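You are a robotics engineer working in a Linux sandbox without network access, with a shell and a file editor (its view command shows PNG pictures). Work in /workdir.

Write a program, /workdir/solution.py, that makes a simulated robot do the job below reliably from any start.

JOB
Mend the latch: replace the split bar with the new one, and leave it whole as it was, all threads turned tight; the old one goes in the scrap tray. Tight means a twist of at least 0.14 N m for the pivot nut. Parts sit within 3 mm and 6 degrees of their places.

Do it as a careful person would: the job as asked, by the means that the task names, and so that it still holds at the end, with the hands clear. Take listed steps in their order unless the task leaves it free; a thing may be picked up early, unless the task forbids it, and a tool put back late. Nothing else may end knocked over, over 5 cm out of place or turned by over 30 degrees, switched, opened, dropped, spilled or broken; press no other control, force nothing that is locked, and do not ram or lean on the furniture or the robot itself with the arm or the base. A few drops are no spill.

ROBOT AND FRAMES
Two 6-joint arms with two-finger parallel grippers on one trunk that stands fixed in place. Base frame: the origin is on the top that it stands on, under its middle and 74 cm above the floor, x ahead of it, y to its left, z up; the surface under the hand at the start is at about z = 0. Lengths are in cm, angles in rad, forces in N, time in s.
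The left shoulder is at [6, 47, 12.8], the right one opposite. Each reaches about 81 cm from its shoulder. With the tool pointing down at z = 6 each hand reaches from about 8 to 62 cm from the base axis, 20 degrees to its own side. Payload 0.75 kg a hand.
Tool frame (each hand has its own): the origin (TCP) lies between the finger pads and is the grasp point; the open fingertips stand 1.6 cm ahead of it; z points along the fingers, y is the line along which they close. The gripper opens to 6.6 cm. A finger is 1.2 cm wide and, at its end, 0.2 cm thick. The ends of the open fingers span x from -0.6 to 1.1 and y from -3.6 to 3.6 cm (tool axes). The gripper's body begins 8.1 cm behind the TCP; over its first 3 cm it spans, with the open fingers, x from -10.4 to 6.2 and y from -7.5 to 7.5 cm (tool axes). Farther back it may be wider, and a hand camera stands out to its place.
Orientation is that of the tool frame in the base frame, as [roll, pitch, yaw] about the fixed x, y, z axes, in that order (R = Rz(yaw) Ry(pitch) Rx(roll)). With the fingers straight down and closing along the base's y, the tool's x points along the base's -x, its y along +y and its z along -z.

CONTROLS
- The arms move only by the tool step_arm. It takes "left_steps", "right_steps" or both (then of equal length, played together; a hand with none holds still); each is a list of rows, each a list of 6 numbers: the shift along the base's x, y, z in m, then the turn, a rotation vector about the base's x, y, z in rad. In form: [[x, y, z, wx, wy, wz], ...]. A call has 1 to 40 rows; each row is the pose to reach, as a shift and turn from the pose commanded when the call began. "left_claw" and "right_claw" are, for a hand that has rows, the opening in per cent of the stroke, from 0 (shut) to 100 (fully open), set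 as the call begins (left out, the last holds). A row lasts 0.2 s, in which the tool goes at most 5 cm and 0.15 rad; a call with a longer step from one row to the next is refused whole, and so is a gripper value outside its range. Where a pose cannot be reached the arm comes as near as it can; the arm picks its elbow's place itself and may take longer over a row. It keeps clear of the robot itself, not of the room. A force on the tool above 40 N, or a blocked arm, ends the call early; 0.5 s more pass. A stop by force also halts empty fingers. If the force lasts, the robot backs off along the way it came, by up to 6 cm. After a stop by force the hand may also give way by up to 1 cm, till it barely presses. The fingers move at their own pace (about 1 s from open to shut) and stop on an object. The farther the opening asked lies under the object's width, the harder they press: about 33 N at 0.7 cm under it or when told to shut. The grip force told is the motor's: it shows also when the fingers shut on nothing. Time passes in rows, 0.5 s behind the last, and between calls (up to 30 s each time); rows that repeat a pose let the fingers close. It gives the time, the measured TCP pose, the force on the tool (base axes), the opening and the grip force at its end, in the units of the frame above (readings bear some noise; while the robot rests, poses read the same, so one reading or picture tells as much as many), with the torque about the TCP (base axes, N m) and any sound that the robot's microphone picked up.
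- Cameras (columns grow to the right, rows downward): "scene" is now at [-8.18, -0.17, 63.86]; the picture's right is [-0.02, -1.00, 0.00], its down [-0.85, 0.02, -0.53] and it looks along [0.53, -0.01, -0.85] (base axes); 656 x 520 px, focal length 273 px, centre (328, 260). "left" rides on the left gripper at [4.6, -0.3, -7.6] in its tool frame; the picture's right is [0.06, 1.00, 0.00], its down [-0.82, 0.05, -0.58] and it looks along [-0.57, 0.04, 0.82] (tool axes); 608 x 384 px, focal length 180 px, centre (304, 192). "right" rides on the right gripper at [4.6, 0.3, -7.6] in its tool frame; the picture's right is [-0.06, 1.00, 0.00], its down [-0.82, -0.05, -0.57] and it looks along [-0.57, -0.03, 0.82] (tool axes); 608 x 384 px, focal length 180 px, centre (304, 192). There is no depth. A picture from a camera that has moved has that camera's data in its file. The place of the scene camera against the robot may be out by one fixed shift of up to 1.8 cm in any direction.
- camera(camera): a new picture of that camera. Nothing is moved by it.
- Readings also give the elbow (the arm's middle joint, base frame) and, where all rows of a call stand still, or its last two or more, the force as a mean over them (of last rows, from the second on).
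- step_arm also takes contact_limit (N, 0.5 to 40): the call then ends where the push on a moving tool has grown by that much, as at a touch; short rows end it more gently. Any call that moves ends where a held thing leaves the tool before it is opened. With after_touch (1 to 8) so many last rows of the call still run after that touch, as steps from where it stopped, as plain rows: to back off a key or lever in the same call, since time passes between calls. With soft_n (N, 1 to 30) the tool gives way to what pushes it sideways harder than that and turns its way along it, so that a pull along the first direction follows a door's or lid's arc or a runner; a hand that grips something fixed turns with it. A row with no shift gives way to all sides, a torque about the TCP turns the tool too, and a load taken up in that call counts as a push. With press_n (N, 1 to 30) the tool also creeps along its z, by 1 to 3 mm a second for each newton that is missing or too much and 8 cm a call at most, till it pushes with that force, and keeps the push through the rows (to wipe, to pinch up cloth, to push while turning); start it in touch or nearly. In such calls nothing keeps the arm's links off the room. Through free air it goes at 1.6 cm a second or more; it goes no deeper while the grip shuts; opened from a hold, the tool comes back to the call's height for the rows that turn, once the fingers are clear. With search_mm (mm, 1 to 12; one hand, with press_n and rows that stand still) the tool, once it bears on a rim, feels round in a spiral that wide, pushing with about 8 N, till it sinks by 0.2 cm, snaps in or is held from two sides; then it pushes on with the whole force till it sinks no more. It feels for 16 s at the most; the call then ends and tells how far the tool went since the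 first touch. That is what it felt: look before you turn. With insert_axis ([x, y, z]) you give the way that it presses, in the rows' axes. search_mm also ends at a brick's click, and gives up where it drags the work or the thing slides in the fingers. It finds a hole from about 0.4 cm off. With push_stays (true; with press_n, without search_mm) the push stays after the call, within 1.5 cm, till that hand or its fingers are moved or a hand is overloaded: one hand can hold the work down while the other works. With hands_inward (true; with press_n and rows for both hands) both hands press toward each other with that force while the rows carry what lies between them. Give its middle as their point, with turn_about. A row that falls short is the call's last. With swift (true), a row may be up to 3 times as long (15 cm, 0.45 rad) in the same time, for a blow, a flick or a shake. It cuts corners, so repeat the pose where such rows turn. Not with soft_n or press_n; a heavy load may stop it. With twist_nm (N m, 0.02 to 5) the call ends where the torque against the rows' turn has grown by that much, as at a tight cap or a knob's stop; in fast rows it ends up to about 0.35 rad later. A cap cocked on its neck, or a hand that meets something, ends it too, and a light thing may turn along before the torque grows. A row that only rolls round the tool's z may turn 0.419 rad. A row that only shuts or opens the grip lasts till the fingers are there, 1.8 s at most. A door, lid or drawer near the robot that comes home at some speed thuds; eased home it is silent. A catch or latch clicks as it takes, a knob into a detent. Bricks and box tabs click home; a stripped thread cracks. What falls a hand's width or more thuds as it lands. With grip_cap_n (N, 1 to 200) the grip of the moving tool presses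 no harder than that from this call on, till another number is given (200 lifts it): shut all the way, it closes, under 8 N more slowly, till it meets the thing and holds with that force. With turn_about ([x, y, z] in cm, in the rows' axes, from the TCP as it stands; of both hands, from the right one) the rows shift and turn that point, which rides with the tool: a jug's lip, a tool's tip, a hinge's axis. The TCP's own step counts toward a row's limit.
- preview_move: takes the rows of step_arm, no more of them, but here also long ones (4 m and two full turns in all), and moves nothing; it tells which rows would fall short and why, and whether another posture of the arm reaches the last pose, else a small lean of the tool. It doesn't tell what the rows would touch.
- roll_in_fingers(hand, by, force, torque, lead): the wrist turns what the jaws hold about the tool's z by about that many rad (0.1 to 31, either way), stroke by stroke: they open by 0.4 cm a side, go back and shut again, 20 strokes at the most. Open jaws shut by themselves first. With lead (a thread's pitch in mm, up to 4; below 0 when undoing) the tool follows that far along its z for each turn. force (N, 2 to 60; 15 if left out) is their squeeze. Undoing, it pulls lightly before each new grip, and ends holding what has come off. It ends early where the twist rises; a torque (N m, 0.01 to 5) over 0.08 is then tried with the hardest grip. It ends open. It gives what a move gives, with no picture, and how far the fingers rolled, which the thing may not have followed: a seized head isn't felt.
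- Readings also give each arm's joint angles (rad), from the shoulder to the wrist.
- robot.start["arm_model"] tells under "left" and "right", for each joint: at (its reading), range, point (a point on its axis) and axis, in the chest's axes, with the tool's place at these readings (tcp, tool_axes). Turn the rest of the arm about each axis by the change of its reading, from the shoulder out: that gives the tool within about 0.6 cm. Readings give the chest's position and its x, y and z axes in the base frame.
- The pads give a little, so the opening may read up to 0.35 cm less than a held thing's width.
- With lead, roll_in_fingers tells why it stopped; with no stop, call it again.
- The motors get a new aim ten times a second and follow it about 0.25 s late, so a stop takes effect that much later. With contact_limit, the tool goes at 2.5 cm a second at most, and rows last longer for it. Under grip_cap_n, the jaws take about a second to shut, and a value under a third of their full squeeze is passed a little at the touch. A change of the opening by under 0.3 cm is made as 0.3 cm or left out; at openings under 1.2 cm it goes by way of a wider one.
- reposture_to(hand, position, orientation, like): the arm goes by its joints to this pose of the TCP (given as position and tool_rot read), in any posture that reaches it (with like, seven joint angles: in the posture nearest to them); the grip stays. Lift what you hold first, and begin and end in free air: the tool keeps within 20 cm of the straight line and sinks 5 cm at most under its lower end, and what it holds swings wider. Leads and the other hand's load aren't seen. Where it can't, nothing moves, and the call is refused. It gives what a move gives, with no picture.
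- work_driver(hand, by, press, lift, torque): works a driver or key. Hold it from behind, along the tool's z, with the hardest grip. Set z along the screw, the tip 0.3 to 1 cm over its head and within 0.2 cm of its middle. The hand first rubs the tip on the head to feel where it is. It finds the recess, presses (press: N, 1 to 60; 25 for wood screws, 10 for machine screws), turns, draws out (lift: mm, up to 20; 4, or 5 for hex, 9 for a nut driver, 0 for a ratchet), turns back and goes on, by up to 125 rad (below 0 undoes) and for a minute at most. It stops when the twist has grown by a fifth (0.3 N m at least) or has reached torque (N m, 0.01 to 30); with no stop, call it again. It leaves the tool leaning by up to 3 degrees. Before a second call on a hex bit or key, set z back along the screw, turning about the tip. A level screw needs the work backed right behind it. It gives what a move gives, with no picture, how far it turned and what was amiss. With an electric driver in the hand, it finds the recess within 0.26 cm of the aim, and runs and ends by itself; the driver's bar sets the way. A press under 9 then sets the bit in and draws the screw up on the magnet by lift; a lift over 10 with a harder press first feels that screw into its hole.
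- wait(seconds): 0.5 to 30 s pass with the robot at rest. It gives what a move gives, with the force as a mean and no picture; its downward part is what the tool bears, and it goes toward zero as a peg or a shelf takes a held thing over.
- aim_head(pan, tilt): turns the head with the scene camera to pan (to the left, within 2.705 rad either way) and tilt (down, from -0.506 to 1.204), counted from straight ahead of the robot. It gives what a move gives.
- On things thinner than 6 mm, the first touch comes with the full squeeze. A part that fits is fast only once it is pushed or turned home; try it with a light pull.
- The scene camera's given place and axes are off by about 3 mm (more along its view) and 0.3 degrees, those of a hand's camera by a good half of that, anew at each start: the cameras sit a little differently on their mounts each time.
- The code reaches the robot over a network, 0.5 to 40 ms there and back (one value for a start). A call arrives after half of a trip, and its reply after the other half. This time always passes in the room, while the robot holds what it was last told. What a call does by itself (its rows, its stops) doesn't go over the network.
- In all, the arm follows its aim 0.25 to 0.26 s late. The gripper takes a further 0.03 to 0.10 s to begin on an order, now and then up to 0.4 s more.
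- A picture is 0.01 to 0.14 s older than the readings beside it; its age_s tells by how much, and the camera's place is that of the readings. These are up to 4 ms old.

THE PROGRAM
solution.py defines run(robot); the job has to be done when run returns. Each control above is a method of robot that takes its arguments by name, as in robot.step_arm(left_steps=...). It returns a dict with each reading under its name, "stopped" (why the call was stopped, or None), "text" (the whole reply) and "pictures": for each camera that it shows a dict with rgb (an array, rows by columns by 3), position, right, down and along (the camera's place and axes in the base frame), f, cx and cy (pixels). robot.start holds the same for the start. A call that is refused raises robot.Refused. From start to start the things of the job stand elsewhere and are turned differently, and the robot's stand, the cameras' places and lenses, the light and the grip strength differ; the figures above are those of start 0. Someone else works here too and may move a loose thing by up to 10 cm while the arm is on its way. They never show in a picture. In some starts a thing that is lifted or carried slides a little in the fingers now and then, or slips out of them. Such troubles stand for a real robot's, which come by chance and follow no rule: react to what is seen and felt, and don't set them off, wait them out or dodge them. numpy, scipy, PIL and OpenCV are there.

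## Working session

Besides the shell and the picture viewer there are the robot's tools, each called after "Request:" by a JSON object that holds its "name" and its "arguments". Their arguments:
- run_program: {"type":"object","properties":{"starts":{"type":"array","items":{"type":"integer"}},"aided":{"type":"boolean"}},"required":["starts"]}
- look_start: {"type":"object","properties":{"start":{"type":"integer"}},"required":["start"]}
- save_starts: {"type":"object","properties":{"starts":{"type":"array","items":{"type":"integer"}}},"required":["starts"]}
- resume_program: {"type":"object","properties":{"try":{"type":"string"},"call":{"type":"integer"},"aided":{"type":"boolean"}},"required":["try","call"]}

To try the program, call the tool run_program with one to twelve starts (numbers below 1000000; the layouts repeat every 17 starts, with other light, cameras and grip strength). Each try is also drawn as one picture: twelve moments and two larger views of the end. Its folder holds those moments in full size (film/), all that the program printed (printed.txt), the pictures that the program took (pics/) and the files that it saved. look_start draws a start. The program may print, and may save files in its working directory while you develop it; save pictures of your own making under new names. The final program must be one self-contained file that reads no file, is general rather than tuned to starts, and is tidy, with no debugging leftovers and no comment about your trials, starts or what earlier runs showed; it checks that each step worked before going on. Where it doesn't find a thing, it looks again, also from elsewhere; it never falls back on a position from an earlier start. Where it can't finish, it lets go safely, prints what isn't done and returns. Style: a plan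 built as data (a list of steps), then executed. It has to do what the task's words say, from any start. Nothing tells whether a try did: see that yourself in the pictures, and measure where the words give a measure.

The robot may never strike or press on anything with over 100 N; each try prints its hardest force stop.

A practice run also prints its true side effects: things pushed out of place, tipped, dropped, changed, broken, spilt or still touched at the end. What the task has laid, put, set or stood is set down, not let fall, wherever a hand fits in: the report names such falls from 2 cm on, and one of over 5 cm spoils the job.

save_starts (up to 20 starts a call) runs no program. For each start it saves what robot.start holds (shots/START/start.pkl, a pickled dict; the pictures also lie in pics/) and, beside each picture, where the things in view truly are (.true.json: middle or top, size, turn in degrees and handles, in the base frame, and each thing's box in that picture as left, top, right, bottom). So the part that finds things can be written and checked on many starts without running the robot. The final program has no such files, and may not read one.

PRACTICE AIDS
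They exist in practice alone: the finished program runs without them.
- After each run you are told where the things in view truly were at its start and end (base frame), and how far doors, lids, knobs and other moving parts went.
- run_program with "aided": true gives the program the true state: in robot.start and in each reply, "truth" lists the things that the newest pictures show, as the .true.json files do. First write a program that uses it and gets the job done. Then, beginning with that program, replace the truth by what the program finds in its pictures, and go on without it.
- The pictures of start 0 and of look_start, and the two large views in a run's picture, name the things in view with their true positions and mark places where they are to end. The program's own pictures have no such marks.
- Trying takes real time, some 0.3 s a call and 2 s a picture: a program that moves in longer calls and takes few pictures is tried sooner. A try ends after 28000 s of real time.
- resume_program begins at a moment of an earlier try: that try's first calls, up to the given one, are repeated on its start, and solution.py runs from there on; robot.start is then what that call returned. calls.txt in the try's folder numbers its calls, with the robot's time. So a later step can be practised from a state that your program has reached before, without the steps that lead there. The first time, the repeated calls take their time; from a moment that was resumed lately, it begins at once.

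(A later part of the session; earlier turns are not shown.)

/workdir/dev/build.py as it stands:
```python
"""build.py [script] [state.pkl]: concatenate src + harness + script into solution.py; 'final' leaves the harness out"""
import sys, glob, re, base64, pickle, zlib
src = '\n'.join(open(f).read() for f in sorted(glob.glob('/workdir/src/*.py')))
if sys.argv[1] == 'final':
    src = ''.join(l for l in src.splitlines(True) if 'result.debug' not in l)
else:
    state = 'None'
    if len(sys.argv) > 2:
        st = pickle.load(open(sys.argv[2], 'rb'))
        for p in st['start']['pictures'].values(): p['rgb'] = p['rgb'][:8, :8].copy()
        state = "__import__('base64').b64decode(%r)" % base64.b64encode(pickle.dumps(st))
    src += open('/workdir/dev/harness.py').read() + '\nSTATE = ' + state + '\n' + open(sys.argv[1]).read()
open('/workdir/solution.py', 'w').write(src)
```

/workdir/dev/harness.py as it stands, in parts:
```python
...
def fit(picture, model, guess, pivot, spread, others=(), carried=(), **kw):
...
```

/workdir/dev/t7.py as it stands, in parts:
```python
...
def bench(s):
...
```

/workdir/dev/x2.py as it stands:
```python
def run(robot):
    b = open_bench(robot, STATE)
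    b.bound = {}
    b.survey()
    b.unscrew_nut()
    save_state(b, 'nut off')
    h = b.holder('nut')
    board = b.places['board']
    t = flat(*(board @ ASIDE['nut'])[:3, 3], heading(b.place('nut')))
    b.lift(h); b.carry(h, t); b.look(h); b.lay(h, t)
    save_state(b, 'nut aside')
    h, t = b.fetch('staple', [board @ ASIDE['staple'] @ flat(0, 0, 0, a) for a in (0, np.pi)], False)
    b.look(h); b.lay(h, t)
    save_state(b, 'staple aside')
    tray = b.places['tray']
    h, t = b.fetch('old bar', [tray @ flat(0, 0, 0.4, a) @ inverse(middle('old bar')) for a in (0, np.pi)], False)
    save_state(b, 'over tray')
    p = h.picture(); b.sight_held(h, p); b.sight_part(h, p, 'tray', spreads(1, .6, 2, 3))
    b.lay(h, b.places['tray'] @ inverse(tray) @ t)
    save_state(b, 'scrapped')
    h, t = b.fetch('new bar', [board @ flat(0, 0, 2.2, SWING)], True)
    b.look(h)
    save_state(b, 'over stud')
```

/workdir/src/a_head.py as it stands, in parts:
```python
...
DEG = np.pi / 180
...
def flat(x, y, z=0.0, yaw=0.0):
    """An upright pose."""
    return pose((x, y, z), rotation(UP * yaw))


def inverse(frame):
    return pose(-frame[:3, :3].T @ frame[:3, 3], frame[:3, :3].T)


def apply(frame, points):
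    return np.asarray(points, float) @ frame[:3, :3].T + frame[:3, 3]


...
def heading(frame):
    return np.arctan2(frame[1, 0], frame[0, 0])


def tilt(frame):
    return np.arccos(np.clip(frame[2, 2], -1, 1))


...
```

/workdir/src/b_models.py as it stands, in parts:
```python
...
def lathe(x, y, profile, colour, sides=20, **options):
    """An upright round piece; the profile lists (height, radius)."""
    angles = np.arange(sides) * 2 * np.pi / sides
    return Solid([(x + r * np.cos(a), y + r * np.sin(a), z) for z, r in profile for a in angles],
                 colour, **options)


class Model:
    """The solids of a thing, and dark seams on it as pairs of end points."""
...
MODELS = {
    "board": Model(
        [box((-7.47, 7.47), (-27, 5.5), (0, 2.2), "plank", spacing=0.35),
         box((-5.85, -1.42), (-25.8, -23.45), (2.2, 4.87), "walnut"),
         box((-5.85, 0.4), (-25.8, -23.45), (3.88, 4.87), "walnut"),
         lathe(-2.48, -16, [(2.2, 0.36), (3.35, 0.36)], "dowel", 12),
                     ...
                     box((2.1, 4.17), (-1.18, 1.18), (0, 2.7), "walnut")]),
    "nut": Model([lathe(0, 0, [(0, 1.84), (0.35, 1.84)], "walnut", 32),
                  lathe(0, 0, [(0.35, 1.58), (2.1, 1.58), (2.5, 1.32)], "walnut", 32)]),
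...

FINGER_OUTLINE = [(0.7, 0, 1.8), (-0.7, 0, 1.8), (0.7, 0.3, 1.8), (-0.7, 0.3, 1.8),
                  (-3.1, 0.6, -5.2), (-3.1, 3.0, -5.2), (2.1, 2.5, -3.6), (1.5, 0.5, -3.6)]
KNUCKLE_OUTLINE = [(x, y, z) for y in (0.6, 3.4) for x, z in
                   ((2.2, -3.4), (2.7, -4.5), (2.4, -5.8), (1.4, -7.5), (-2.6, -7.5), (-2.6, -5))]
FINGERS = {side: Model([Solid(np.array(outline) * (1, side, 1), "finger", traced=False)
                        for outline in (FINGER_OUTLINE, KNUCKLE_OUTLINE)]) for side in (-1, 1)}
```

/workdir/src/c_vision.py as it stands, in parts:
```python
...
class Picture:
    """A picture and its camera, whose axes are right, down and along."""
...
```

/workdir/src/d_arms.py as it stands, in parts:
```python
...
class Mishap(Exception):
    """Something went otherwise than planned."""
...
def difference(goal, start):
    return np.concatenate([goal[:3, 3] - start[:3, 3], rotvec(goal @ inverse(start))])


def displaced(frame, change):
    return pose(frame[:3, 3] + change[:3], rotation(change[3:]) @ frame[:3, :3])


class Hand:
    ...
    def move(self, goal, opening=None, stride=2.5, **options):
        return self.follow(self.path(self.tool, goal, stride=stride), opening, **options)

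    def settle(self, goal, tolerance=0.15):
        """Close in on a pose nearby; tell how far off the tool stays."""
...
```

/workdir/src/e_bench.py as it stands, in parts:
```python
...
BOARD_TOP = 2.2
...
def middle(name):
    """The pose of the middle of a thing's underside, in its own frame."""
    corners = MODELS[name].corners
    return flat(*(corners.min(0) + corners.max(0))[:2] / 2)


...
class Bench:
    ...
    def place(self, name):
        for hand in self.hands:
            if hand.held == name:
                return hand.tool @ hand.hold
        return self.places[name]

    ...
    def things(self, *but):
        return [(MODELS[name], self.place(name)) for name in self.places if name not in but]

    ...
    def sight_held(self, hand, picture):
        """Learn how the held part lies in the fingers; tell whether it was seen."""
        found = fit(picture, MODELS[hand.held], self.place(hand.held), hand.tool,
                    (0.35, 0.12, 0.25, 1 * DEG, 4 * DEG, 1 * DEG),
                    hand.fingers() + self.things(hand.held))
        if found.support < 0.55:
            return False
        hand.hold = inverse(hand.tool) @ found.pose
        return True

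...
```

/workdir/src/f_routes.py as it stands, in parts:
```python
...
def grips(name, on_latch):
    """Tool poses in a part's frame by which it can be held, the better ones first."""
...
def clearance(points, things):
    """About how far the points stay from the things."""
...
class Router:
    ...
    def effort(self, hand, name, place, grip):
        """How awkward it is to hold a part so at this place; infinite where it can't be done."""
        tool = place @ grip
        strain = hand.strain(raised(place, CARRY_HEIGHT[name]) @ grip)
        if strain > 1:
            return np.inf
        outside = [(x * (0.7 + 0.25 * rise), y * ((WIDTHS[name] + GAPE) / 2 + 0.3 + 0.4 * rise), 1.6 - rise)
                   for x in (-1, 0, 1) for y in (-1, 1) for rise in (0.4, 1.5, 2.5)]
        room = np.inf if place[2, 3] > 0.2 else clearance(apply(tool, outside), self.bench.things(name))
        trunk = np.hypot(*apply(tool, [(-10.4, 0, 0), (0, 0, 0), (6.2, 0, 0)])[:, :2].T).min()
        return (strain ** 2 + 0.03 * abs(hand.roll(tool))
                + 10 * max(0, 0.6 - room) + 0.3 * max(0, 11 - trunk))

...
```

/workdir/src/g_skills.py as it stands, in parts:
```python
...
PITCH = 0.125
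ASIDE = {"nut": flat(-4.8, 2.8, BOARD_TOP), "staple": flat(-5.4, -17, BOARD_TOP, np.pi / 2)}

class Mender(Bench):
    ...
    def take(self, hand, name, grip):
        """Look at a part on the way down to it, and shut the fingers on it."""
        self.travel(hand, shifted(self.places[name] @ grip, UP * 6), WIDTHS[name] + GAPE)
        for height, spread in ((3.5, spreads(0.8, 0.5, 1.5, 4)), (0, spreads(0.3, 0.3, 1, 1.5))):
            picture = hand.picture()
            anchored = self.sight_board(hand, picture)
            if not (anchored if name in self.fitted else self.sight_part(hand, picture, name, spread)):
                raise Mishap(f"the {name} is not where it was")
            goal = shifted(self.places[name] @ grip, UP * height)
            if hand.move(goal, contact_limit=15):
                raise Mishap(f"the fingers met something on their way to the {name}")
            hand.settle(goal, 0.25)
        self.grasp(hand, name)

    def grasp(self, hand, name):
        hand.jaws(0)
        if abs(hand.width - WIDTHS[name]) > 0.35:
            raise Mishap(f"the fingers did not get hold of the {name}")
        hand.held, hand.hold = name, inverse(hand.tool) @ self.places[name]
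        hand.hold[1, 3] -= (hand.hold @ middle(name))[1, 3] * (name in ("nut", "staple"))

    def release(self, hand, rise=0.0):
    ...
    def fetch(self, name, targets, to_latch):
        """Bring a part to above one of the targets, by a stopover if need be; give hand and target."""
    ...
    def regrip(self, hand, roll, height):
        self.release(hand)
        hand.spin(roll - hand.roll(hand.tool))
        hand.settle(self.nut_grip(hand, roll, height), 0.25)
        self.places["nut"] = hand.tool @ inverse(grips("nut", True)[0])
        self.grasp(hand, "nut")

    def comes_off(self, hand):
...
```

View /workdir/v/a.png

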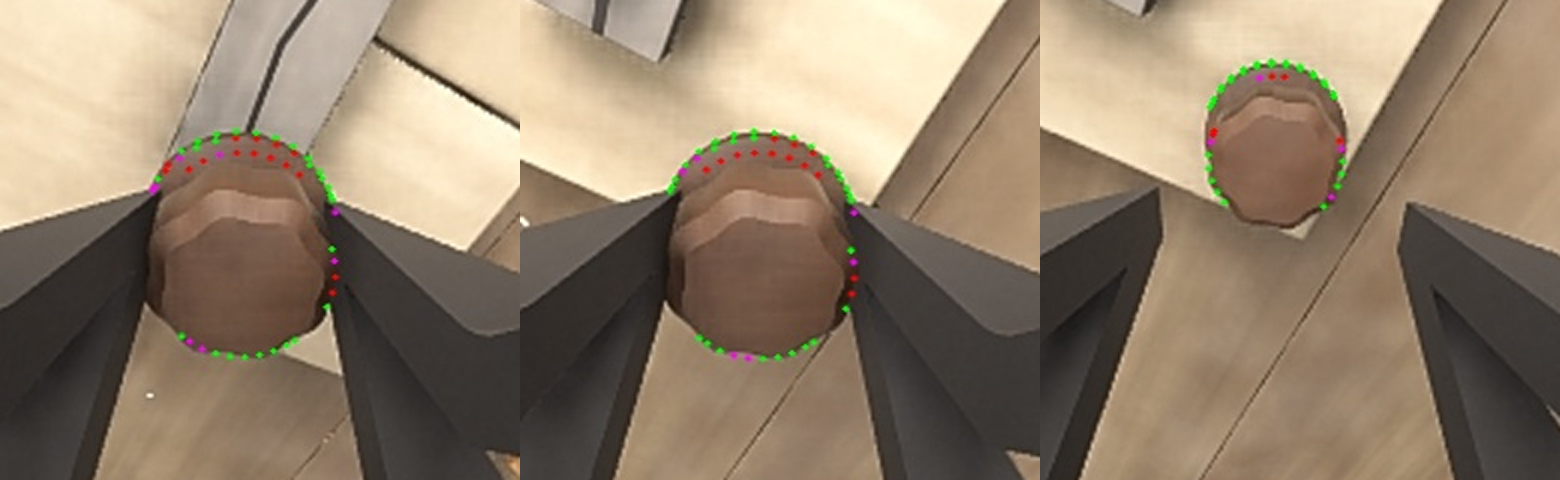

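```bash
cd /workdir && cat > dev/refit.py <<'E'
"""refit.py name run...: redo the saved fits of one thing with the current source and compare with the truth"""
import sys, pickle, glob, os
exec('\n'.join(open(f).read() for f in sorted(glob.glob('/workdir/src/[abc]*.py'))))
np.set_printoptions(precision=2, suppress=True, linewidth=200)
TN = {'nut': 'pivot nut', 'staple': 'latch staple', 'old bar': 'split bar', 'new bar': 'new bar', 'tray': 'scrap tray'}
ALL = {**MODELS, **FINGERS}
def fits(run):
    for f in sorted(glob.glob(run + '/fit_*.pkl')):
        n, cam, name, guess, pivot, spread, others, carried = pickle.load(open(f, 'rb'))
        shots = sorted(s for s in glob.glob(run + '/shot_*.pkl') if int(s[-7:-4]) <= n)
        yield f, shots[-1], cam, name, guess, pivot, spread, [(ALL[k], p) for k, p in others], [(ALL[k], p) for k, p in carried]
def load(shot, cam):
    d = pickle.load(open(shot, 'rb')); key = list(d['pictures'])[0]
    return d, key, Picture(d['pictures'][key], cam)
if __name__ == '__main__':
    if os.environ.get('PATCH'): exec(os.environ['PATCH']); ALL = {**MODELS, **FINGERS}
    for run in sys.argv[2:]:
        for f, shot, cam, name, guess, pivot, spread, others, carried in fits(run):
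            if name != sys.argv[1]: continue
            d, key, pic = load(shot, cam)
            if key == 'scene': continue
            r = fit(pic, MODELS[name], guess, pivot, spread, others, carried)
            t = {x['name']: x for x in d['truth']}
            out = ''
            board = [p for m, p in others if m is MODELS['board']]
            if name in TN and TN[name] in t and 'latch keeper' in t and board:
                off = np.array(t['latch keeper']['centre']) - (-2.7, -24.6, 3.6) - board[0][:3, 3]
                c = MODELS[name].corners; mid = apply(r.pose, (c.min(0) + c.max(0)) / 2)
                out = 'err %s yaw %.1f (true %s) tilt %.1f (true %s)' % (mid + off - t[TN[name]]['centre'], heading(r.pose) / DEG - 90, t[TN[name]]['yaw'], tilt(r.pose) / DEG, t[TN[name]]['tilt'])
            print(f[-22:], 'sup %.2f ext %3.0f' % (r.support, r.extent), out)
E
python3 dev/refit.py nut runs/009_start1 runs/011_start1; for top in 1.32 1.4; do echo; PATCH="MODELS['nut']=Model([lathe(0,0,[(0,1.84),(0.35,1.84),(2.1,1.58),(2.5,$top)],'walnut',32)])" python3 dev/refit.py nut runs/009_start1 runs/011_start1; done
```

```text
009_start1/fit_015.pkl sup 0.80 ext  28 err [ 0.05 -0.03  0.1 ] yaw -90.2 (true -90.0) tilt 0.1 (true 0)
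009_start1/fit_017.pkl sup 0.77 ext  38 err [ 0.07 -0.04  0.23] yaw -90.2 (true -90.0) tilt 0.1 (true 0)
009_start1/fit_019.pkl sup 0.79 ext  38 err [ 0.07 -0.04  0.25] yaw -90.2 (true -129.0) tilt 0.0 (true 0)
009_start1/fit_021.pkl sup 0.77 ext  37 err [ 0.08 -0.04  0.3 ] yaw -90.2 (true -128.0) tilt 0.1 (true 0)
009_start1/fit_023.pkl sup 0.79 ext  39 err [ 0.08 -0.04  0.3 ] yaw -90.2 (true -127.0) tilt 0.1 (true 0)
009_start1/fit_025.pkl sup 0.80 ext  39 err [ 0.07 -0.04  0.3 ] yaw -90.2 (true -127.0) tilt 0.1 (true 0)
009_start1/fit_027.pkl sup 0.80 ext  38 err [ 0.08 -0.04  0.29] yaw -90.2 (true -127.0) tilt 0.2 (true 0)
009_start1/fit_029.pkl sup 0.77 ext  37 err [ 0.07 -0.04  0.29] yaw -90.2 (true -129.0) tilt 0.2 (true 0)
009_start1/fit_031.pkl sup 0.76 ext  35 err [ 0.08 -0.04  0.32] yaw -90.2 (true -127.0) tilt 0.2 (true 0)
009_start1/fit_033.pkl sup 0.77 ext  36 err [ 0.07 -0.04  0.3 ] yaw -90.2 (true -127.0) tilt 0.3 (true 0)
011_start1/fit_016.pkl sup 0.61 ext  29 err [ 0.01 -0.06  0.07] yaw 23.3 (true -51.0) tilt 1.7 (true 2)
011_start1/fit_018.pkl sup 0.67 ext  31 err [ 0.08 -0.05  0.19] yaw 23.8 (true -50.0) tilt 1.0 (true 2)
011_start1/fit_020.pkl sup 0.85 ext  30 err [ 0.03 -0.12  0.23] yaw 23.3 (true -51.0) tilt 0.7 (true 0)

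009_start1/fit_015.pkl sup 0.83 ext  10 err [ 0.03 -0.02  0.04] yaw -90.2 (true -90.0) tilt 0.0 (true 0)
009_start1/fit_017.pkl sup 0.94 ext  20 err [ 0.06 -0.04  0.21] yaw -90.2 (true -90.0) tilt 0.0 (true 0)
009_start1/fit_019.pkl sup 0.95 ext  19 err [ 0.06 -0.03  0.21] yaw -90.2 (true -129.0) tilt 0.0 (true 0)
009_start1/fit_021.pkl sup 0.91 ext  19 err [ 0.07 -0.04  0.25] yaw -90.2 (true -128.0) tilt 0.0 (true 0)
009_start1/fit_023.pkl sup 0.92 ext  20 err [ 0.07 -0.05  0.28] yaw -90.2 (true -127.0) tilt 0.1 (true 0)
009_start1/fit_025.pkl sup 0.92 ext  19 err [ 0.07 -0.05  0.29] yaw -90.2 (true -127.0) tilt 0.1 (true 0)
009_start1/fit_027.pkl sup 0.91 ext  18 err [ 0.07 -0.05  0.27] yaw -90.2 (true -127.0) tilt 0.2 (true 0)
009_start1/fit_029.pkl sup 0.92 ext  18 err [ 0.07 -0.04  0.27] yaw -90.2 (true -129.0) tilt 0.2 (true 0)
009_start1/fit_031.pkl sup 0.90 ext  17 err [ 0.07 -0.05  0.28] yaw -90.2 (true -127.0) tilt 0.2 (true 0)
009_start1/fit_033.pkl sup 0.93 ext  18 err [ 0.07 -0.05  0.27] yaw -90.2 (true -127.0) tilt 0.2 (true 0)
011_start1/fit_016.pkl sup 0.75 ext  15 err [-0.06 -0.06  0.01] yaw 23.4 (true -51.0) tilt 2.0 (true 2)
011_start1/fit_018.pkl sup 0.86 ext  17 err [ 0.08 -0.04  0.16] yaw 23.8 (true -50.0) tilt 0.9 (true 2)
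011_start1/fit_020.pkl sup 0.95 ext  13 err [ 0.02 -0.08  0.19] yaw 23.3 (true -51.0) tilt 0.4 (true 0)

009_start1/fit_015.pkl sup 0.53 ext  20 err [ 0.04 -0.05  0.25] yaw -90.2 (true -90.0) tilt 0.2 (true 0)
009_start1/fit_017.pkl sup 0.56 ext  24 err [ 0.04 -0.05  0.11] yaw -90.2 (true -90.0) tilt 0.1 (true 0)
009_start1/fit_019.pkl sup 0.54 ext  23 err [ 0.04 -0.04  0.12] yaw -90.2 (true -129.0) tilt 0.1 (true 0)
009_start1/fit_021.pkl sup 0.52 ext  22 err [ 0.05 -0.02  0.14] yaw -90.2 (true -128.0) tilt 0.1 (true 0)
009_start1/fit_023.pkl sup 0.54 ext  23 err [ 0.05 -0.03  0.15] yaw -90.2 (true -127.0) tilt 0.1 (true 0)
009_start1/fit_025.pkl sup 0.55 ext  24 err [ 0.05 -0.03  0.16] yaw -90.2 (true -127.0) tilt 0.1 (true 0)
009_start1/fit_027.pkl sup 0.53 ext  22 err [ 0.05 -0.04  0.15] yaw -90.2 (true -127.0) tilt 0.1 (true 0)
009_start1/fit_029.pkl sup 0.55 ext  24 err [ 0.04 -0.04  0.17] yaw -90.2 (true -129.0) tilt 0.2 (true 0)
009_start1/fit_031.pkl sup 0.52 ext  22 err [ 0.05 -0.05  0.19] yaw -90.2 (true -127.0) tilt 0.2 (true 0)
009_start1/fit_033.pkl sup 0.55 ext  24 err [ 0.05 -0.05  0.17] yaw -90.2 (true -127.0) tilt 0.2 (true 0)
011_start1/fit_016.pkl sup 0.57 ext  22 err [-0.01 -0.21  0.11] yaw 23.1 (true -51.0) tilt 7.0 (true 2)
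011_start1/fit_018.pkl sup 0.67 ext  25 err [ 0.1  -0.18  0.22] yaw 23.8 (true -50.0) tilt 6.2 (true 2)
011_start1/fit_020.pkl sup 0.64 ext  25 err [ 0.02 -0.08  0.25] yaw 23.3 (true -51.0) tilt 0.2 (true 0)
```

```bash
cd /workdir && for p in "(0,1.88),(0.35,1.88),(2.1,1.62),(2.5,1.34)" "(0,1.9),(0.3,1.9),(2.1,1.66),(2.5,1.36)" "(0,1.84),(0.35,1.84),(2.2,1.66),(2.6,1.36)"; do echo $p; PATCH="MODELS['nut']=Model([lathe(0,0,[$p],'walnut',32)])" python3 dev/refit.py nut runs/009_start1 runs/011_start1 | sed -n '1,3p;6p;11,13p' | cut -c1-110; done
```

```text
(0,1.88),(0.35,1.88),(2.1,1.62),(2.5,1.34)
009_start1/fit_015.pkl sup 0.93 ext  13 err [ 0.   -0.01  0.08] yaw -90.2 (true -90.0) tilt 0.0 (true 0)
009_start1/fit_017.pkl sup 0.87 ext  18 err [ 0.01 -0.01  0.14] yaw -90.2 (true -90.0) tilt 0.1 (true 0)
009_start1/fit_019.pkl sup 0.89 ext  17 err [ 0.   -0.03  0.13] yaw -90.2 (true -129.0) tilt 0.1 (true 0)
009_start1/fit_025.pkl sup 0.88 ext  17 err [ 0.01 -0.04  0.18] yaw -90.2 (true -127.0) tilt 0.1 (true 0)
011_start1/fit_016.pkl sup 0.79 ext  14 err [-0.09 -0.03 -0.04] yaw 23.3 (true -51.0) tilt 2.4 (true 2)
011_start1/fit_018.pkl sup 0.83 ext  15 err [0.06 0.01 0.11] yaw 23.8 (true -50.0) tilt 0.5 (true 2)
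011_start1/fit_020.pkl sup 0.95 ext  14 err [-0.02 -0.03  0.07] yaw 23.3 (true -51.0) tilt 0.4 (true 0)
(0,1.9),(0.3,1.9),(2.1,1.66),(2.5,1.36)
009_start1/fit_015.pkl sup 0.91 ext  14 err [-0.03  0.01 -0.06] yaw -90.2 (true -90.0) tilt 0.0 (true 0)
009_start1/fit_017.pkl sup 0.83 ext  17 err [-0.03  0.01  0.06] yaw -90.2 (true -90.0) tilt 0.1 (true 0)
009_start1/fit_019.pkl sup 0.83 ext  17 err [-0.04 -0.03  0.05] yaw -90.2 (true -129.0) tilt 0.2 (true 0)
009_start1/fit_025.pkl sup 0.87 ext  16 err [-0.03 -0.02  0.07] yaw -90.2 (true -127.0) tilt 0.1 (true 0)
011_start1/fit_016.pkl sup 0.62 ext  10 err [-0.18 -0.07 -0.05] yaw 23.3 (true -51.0) tilt 2.5 (true 2)
011_start1/fit_018.pkl sup 0.86 ext  14 err [ 0.04  0.04 -0.02] yaw 23.8 (true -50.0) tilt 1.0 (true 2)
011_start1/fit_020.pkl sup 0.94 ext  15 err [-0.04  0.01 -0.06] yaw 23.3 (true -51.0) tilt 0.5 (true 0)
(0,1.84),(0.35,1.84),(2.2,1.66),(2.6,1.36)
009_start1/fit_015.pkl sup 0.90 ext  16 err [ 0.02 -0.   -0.05] yaw -90.2 (true -90.0) tilt 0.0 (true 0)
009_start1/fit_017.pkl sup 0.80 ext  16 err [ 0.02 -0.01  0.06] yaw -90.2 (true -90.0) tilt 0.0 (true 0)
009_start1/fit_019.pkl sup 0.81 ext  17 err [ 0.   -0.05  0.05] yaw -90.2 (true -129.0) tilt 0.2 (true 0)
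009_start1/fit_025.pkl sup 0.84 ext  15 err [ 0.02 -0.04  0.08] yaw -90.2 (true -127.0) tilt 0.1 (true 0)
011_start1/fit_016.pkl sup 0.50 ext   8 err [-0.19 -0.19  0.04] yaw 23.3 (true -51.0) tilt 2.4 (true 2)
011_start1/fit_018.pkl sup 0.85 ext  13 err [ 0.07 -0.   -0.  ] yaw 23.8 (true -50.0) tilt 0.9 (true 2)
011_start1/fit_020.pkl sup 0.93 ext  15 err [-0.   -0.04 -0.04] yaw 23.3 (true -51.0) tilt 0.5 (true 0)
```

```bash
cd /workdir && python3 - <<'E'
s=open('src/b_models.py').read()
old=s[s.index('    "nut": Model('):s.index('}\n\nFINGER_OUTLINE')]
s=s.replace(old,'    "nut": Model([lathe(0, 0, [(0, 1.88), (0.35, 1.88), (2.1, 1.62), (2.5, 1.34)], "walnut", 32)]),\n')
open('src/b_models.py','w').write(s)
s=open('src/e_bench.py').read()
s=s.replace("(0.35, 0.12, 0.25, 1 * DEG, 4 * DEG, 1 * DEG),","(0.35, 0.15, 0.25, 1 * DEG, (1.5 if hand.held == \"nut\" else 4) * DEG, 1 * DEG),")
open('src/e_bench.py','w').write(s)
s=open('src/f_routes.py').read()
s=s.replace("room = np.inf if place[2, 3] > 0.2 else clearance(apply(tool, outside), self.bench.things(name))","room = clearance(apply(tool, outside), self.bench.things(name))")
open('src/f_routes.py','w').write(s)
s=open('src/g_skills.py').read()
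s=s.replace('''            if hand.move(goal, contact_limit=15):
                raise Mishap(f"the fingers met something on their way to the {name}")
            hand.settle(goal, 0.25)
        self.grasp(hand, name)

    def grasp(self, hand, name):
''','''            if not height and hand.move(goal, contact_limit=20):
                raise Mishap(f"the fingers met something on their way to the {name}")
            hand.settle(goal, 0.25)
        self.grasp(hand, name, grip)

    def grasp(self, hand, name, grip):
        """Shut the fingers, which centres the part between them and squares it to the pads."""
''')
s=s.replace('''        hand.held, hand.hold = name, inverse(hand.tool) @ self.places[name]
        hand.hold[1, 3] -= (hand.hold @ middle(name))[1, 3] * (name in ("nut", "staple"))
''','''        miss = difference(inverse(hand.tool) @ self.places[name] @ grip, np.eye(4))
        hand.held, hand.hold = name, displaced(np.eye(4), miss * (1, 0, 1, 0, 1, 0)) @ inverse(grip)
''')
s=s.replace('''        self.places["nut"] = hand.tool @ inverse(grips("nut", True)[0])
        self.grasp(hand, "nut")
''','''        grip = grips("nut", True)[0]
        self.places["nut"] = hand.tool @ inverse(grip)
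        self.grasp(hand, "nut", grip)
''')
s=s.replace('"nut": flat(-4.8, 2.8, BOARD_TOP)','"nut": flat(-4.4, 2.4, BOARD_TOP)')
open('src/g_skills.py','w').write(s)
s=open('dev/x2.py').read()
a=s.index("    b.bound = {}"); b=s.index("    h, t = b.fetch('staple'")
open('dev/x3.py','w').write(s[:a]+"    board = b.places['board']\n"+s[b:])
E
python3 dev/build.py dev/x3.py runs/011_start1/state_074.pkl
```

```text
(no output)
```

Request:
{"name": "resume_program", "arguments": {"try": "011_start1", "call": 74, "aided": true}}

```text
start 1: the program ran to its end; ended at 236 s after 73 calls; force stops 0; side effects: latch bar is still touched; picture: runs/012_start1/film.png
truly, at the start (base frame, cm): new bar middle [14.8, 13.3, 2.0], turned 68.0 degrees; latch staple middle [38.3, 2.0, 3.6], turned -90.0 degrees; latch keeper middle [35.0, -6.6, 3.6], turned -90.0 degrees; pivot nut middle [37.7, 18.0, 4.9], turned -90.0 degrees; split bar middle [37.7, 6.0, 4.2], turned -90.0 degrees; latch scrap top [36.7, -22.0, 0.4], turned -90.0 degrees; scrap tray middle [36.7, -22.0, 1.5], turned -90.0 degrees; latch leaflet middle [58.7, 12.2, 13.3], turned -90.0 degrees; front shoe middle [24.4, 47.1, 2.5], turned -90.0 degrees; shoe spring middle [26.3, 52.9, 1.4], turned -90.0 degrees; shoe spring middle [22.5, 52.9, 1.4], turned -90.0 degrees
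truly, at the end (base frame, cm): new bar middle [39.0, 6.3, 8.7], turned -84.0 degrees; latch staple middle [32.4, 1.0, 3.6], turned 180.0 degrees; latch keeper middle [35.0, -6.6, 3.6], turned -90.0 degrees; pivot nut middle [32.4, 21.0, 3.5], turned -51.0 degrees; split bar middle [36.6, -22.0, 2.4], turned 180.0 degrees; latch scrap top [36.7, -22.0, 0.4], turned -90.0 degrees; latch leaflet middle [58.7, 12.2, 13.3], turned -90.0 degrees; scrap tray middle [36.7, -22.0, 1.5], turned -90.0 degrees; front shoe middle [24.4, 47.1, 2.5], turned -90.0 degrees; shoe spring middle [26.3, 52.9, 1.4], turned -90.0 degrees; shoe spring middle [22.5, 52.9, 1.4], turned -90.0 degrees
  16.88 -0.49] yaw -0.3 tilt 1.1 change [-0.18 -0.1  -0.02] [-0.69  0.85 -0.14]
     fit30 new bar sup 0.93 ext 95 at [13.81 12.    0.24] yaw 158.3 tilt 1.0 change [-0.17  0.49  0.22] [ 0.8  -0.59  0.4 ]
#138 l t221 2x[ 0.19 -0.5  -2.89 -0.03  0.03  0.01]  p [12.36, 7.68, 5.02] r [-3.133, -0.042, -1.916] F [0.2, -0.3, 1.7] T [0.07, -0.01, 0.03] w 4.29 
#139 l t222 2x[-0.5  -0.57  1.21 -0.03  0.   -0.02]  p [12.1, 7.75, 5.01] r [3.141, -0.038, -1.925] F [-0.1, -0.2, -4.0] T [-0.05, -0.06, 0.07] w 4.29 
#140 l t223 2x[ 0.1  -0.17  0.75 -0.02 -0.01  0.01]  p [12.06, 7.56, 5.72] r [-3.131, -0.056, -1.927] F [1.2, -1.2, -3.6] T [0.06, -0.01, -0.1] w 4.29 
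#141 camera left new bar[14.8, 13.3, 2.0] y68.0 t0 staple[32.4, 1.0, 3.6] y180.0 t0 nut[32.4, 21.0, 3.5] y-51.0 t0 split bar[36.6, -22.0, 2.4] y180.0 t0
     fit31 board sup 0.64 ext 14 at [36.66 17.13 -0.28] yaw -0.2 tilt 0.5 change [-0.08 -0.   -0.07] [ 0.    0.47 -0.02]
     fit32 new bar sup 0.93 ext 104 at [13.9  12.11  0.06] yaw 158.3 tilt 0.8 change [-0.04 -0.14 -0.17] [-0.46 -0.16  0.01]
#142 l t226 3x[ 0.51  0.82 -4.89  0.04  0.    0.  ] {'contact_limit': 20} p [12.29, 7.7, 2.01] r [-3.134, -0.056, -1.925] F [-0.8, -1.2, 2.9] T [0.1, -0.04, 0.06] w 4.29 
#143 l t227 1x[0. 0. 0. 0. 0. 0.] {'left_claw': 0.0} p [12.37, 7.81, 1.89] r [-3.133, -0.049, -1.922] F [-0.2, 1.5, 2.7] T [-0.1, -0.05, 0.0] w 2.7 
#144 l t230 13x[ 0.08 -0.47  8.   -0.03 -0.01  0.  ]  p [12.38, 7.76, 8.4] r [-3.133, -0.051, -1.925] F [0.6, 0.2, -4.3] T [-0.06, 0.07, -0.06] w 2.7 
#145 camera left new bar[15.0, 13.3, 8.5] y68.0 t0 staple[32.4, 1.0, 3.6] y180.0 t0 nut[32.4, 21.0, 3.5] y-51.0 t0 split bar[36.6, -22.0, 2.4] y180.0 t0
     fit33 board sup 0.80 ext 41 at [36.53 16.97 -0.29] yaw -0.3 tilt 0.9 change [-0.17 -0.02  0.12] [-0.57  0.74 -0.15]
     fit34 new bar sup 0.96 ext 93 at [14.21 12.22  6.35] yaw 158.4 tilt 0.8 change [-0.27 -0.29  0.32] [ 0.25 -0.86 -0.29]
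#146 l t236 24x[25.71  3.09 -0.26  0.01 -0.12 -2.67]  p [38.11, 10.96, 8.84] r [-3.112, -0.024, 1.689] F [-5.7, 6.5, -1.7] T [0.03, -0.03, 0.04] w 2.7 
#147 camera left new bar[39.0, 6.3, 8.7] y-84.0 t4 staple[32.4, 1.0, 3.6] y180.0 t0 nut[32.4, 21.0, 3.5] y-51.0 t0 split bar[36.6, -22.0, 2.4] y180.0 t0
     fit35 board sup 0.99 ext 118 at [37.14 17.17 -0.18] yaw -0.2 tilt 0.6 change [ 0.26 -0.01 -0.2 ] [ 0.25 -0.6   0.02]
     fit36 new bar sup 0.92 ext 87 at [37.82  5.52  6.68] yaw 5.6 tilt 4.1 change [-0.01 -0.02  0.  ] [ 0.3   0.38 -0.03]
=== state 147 over stud
```

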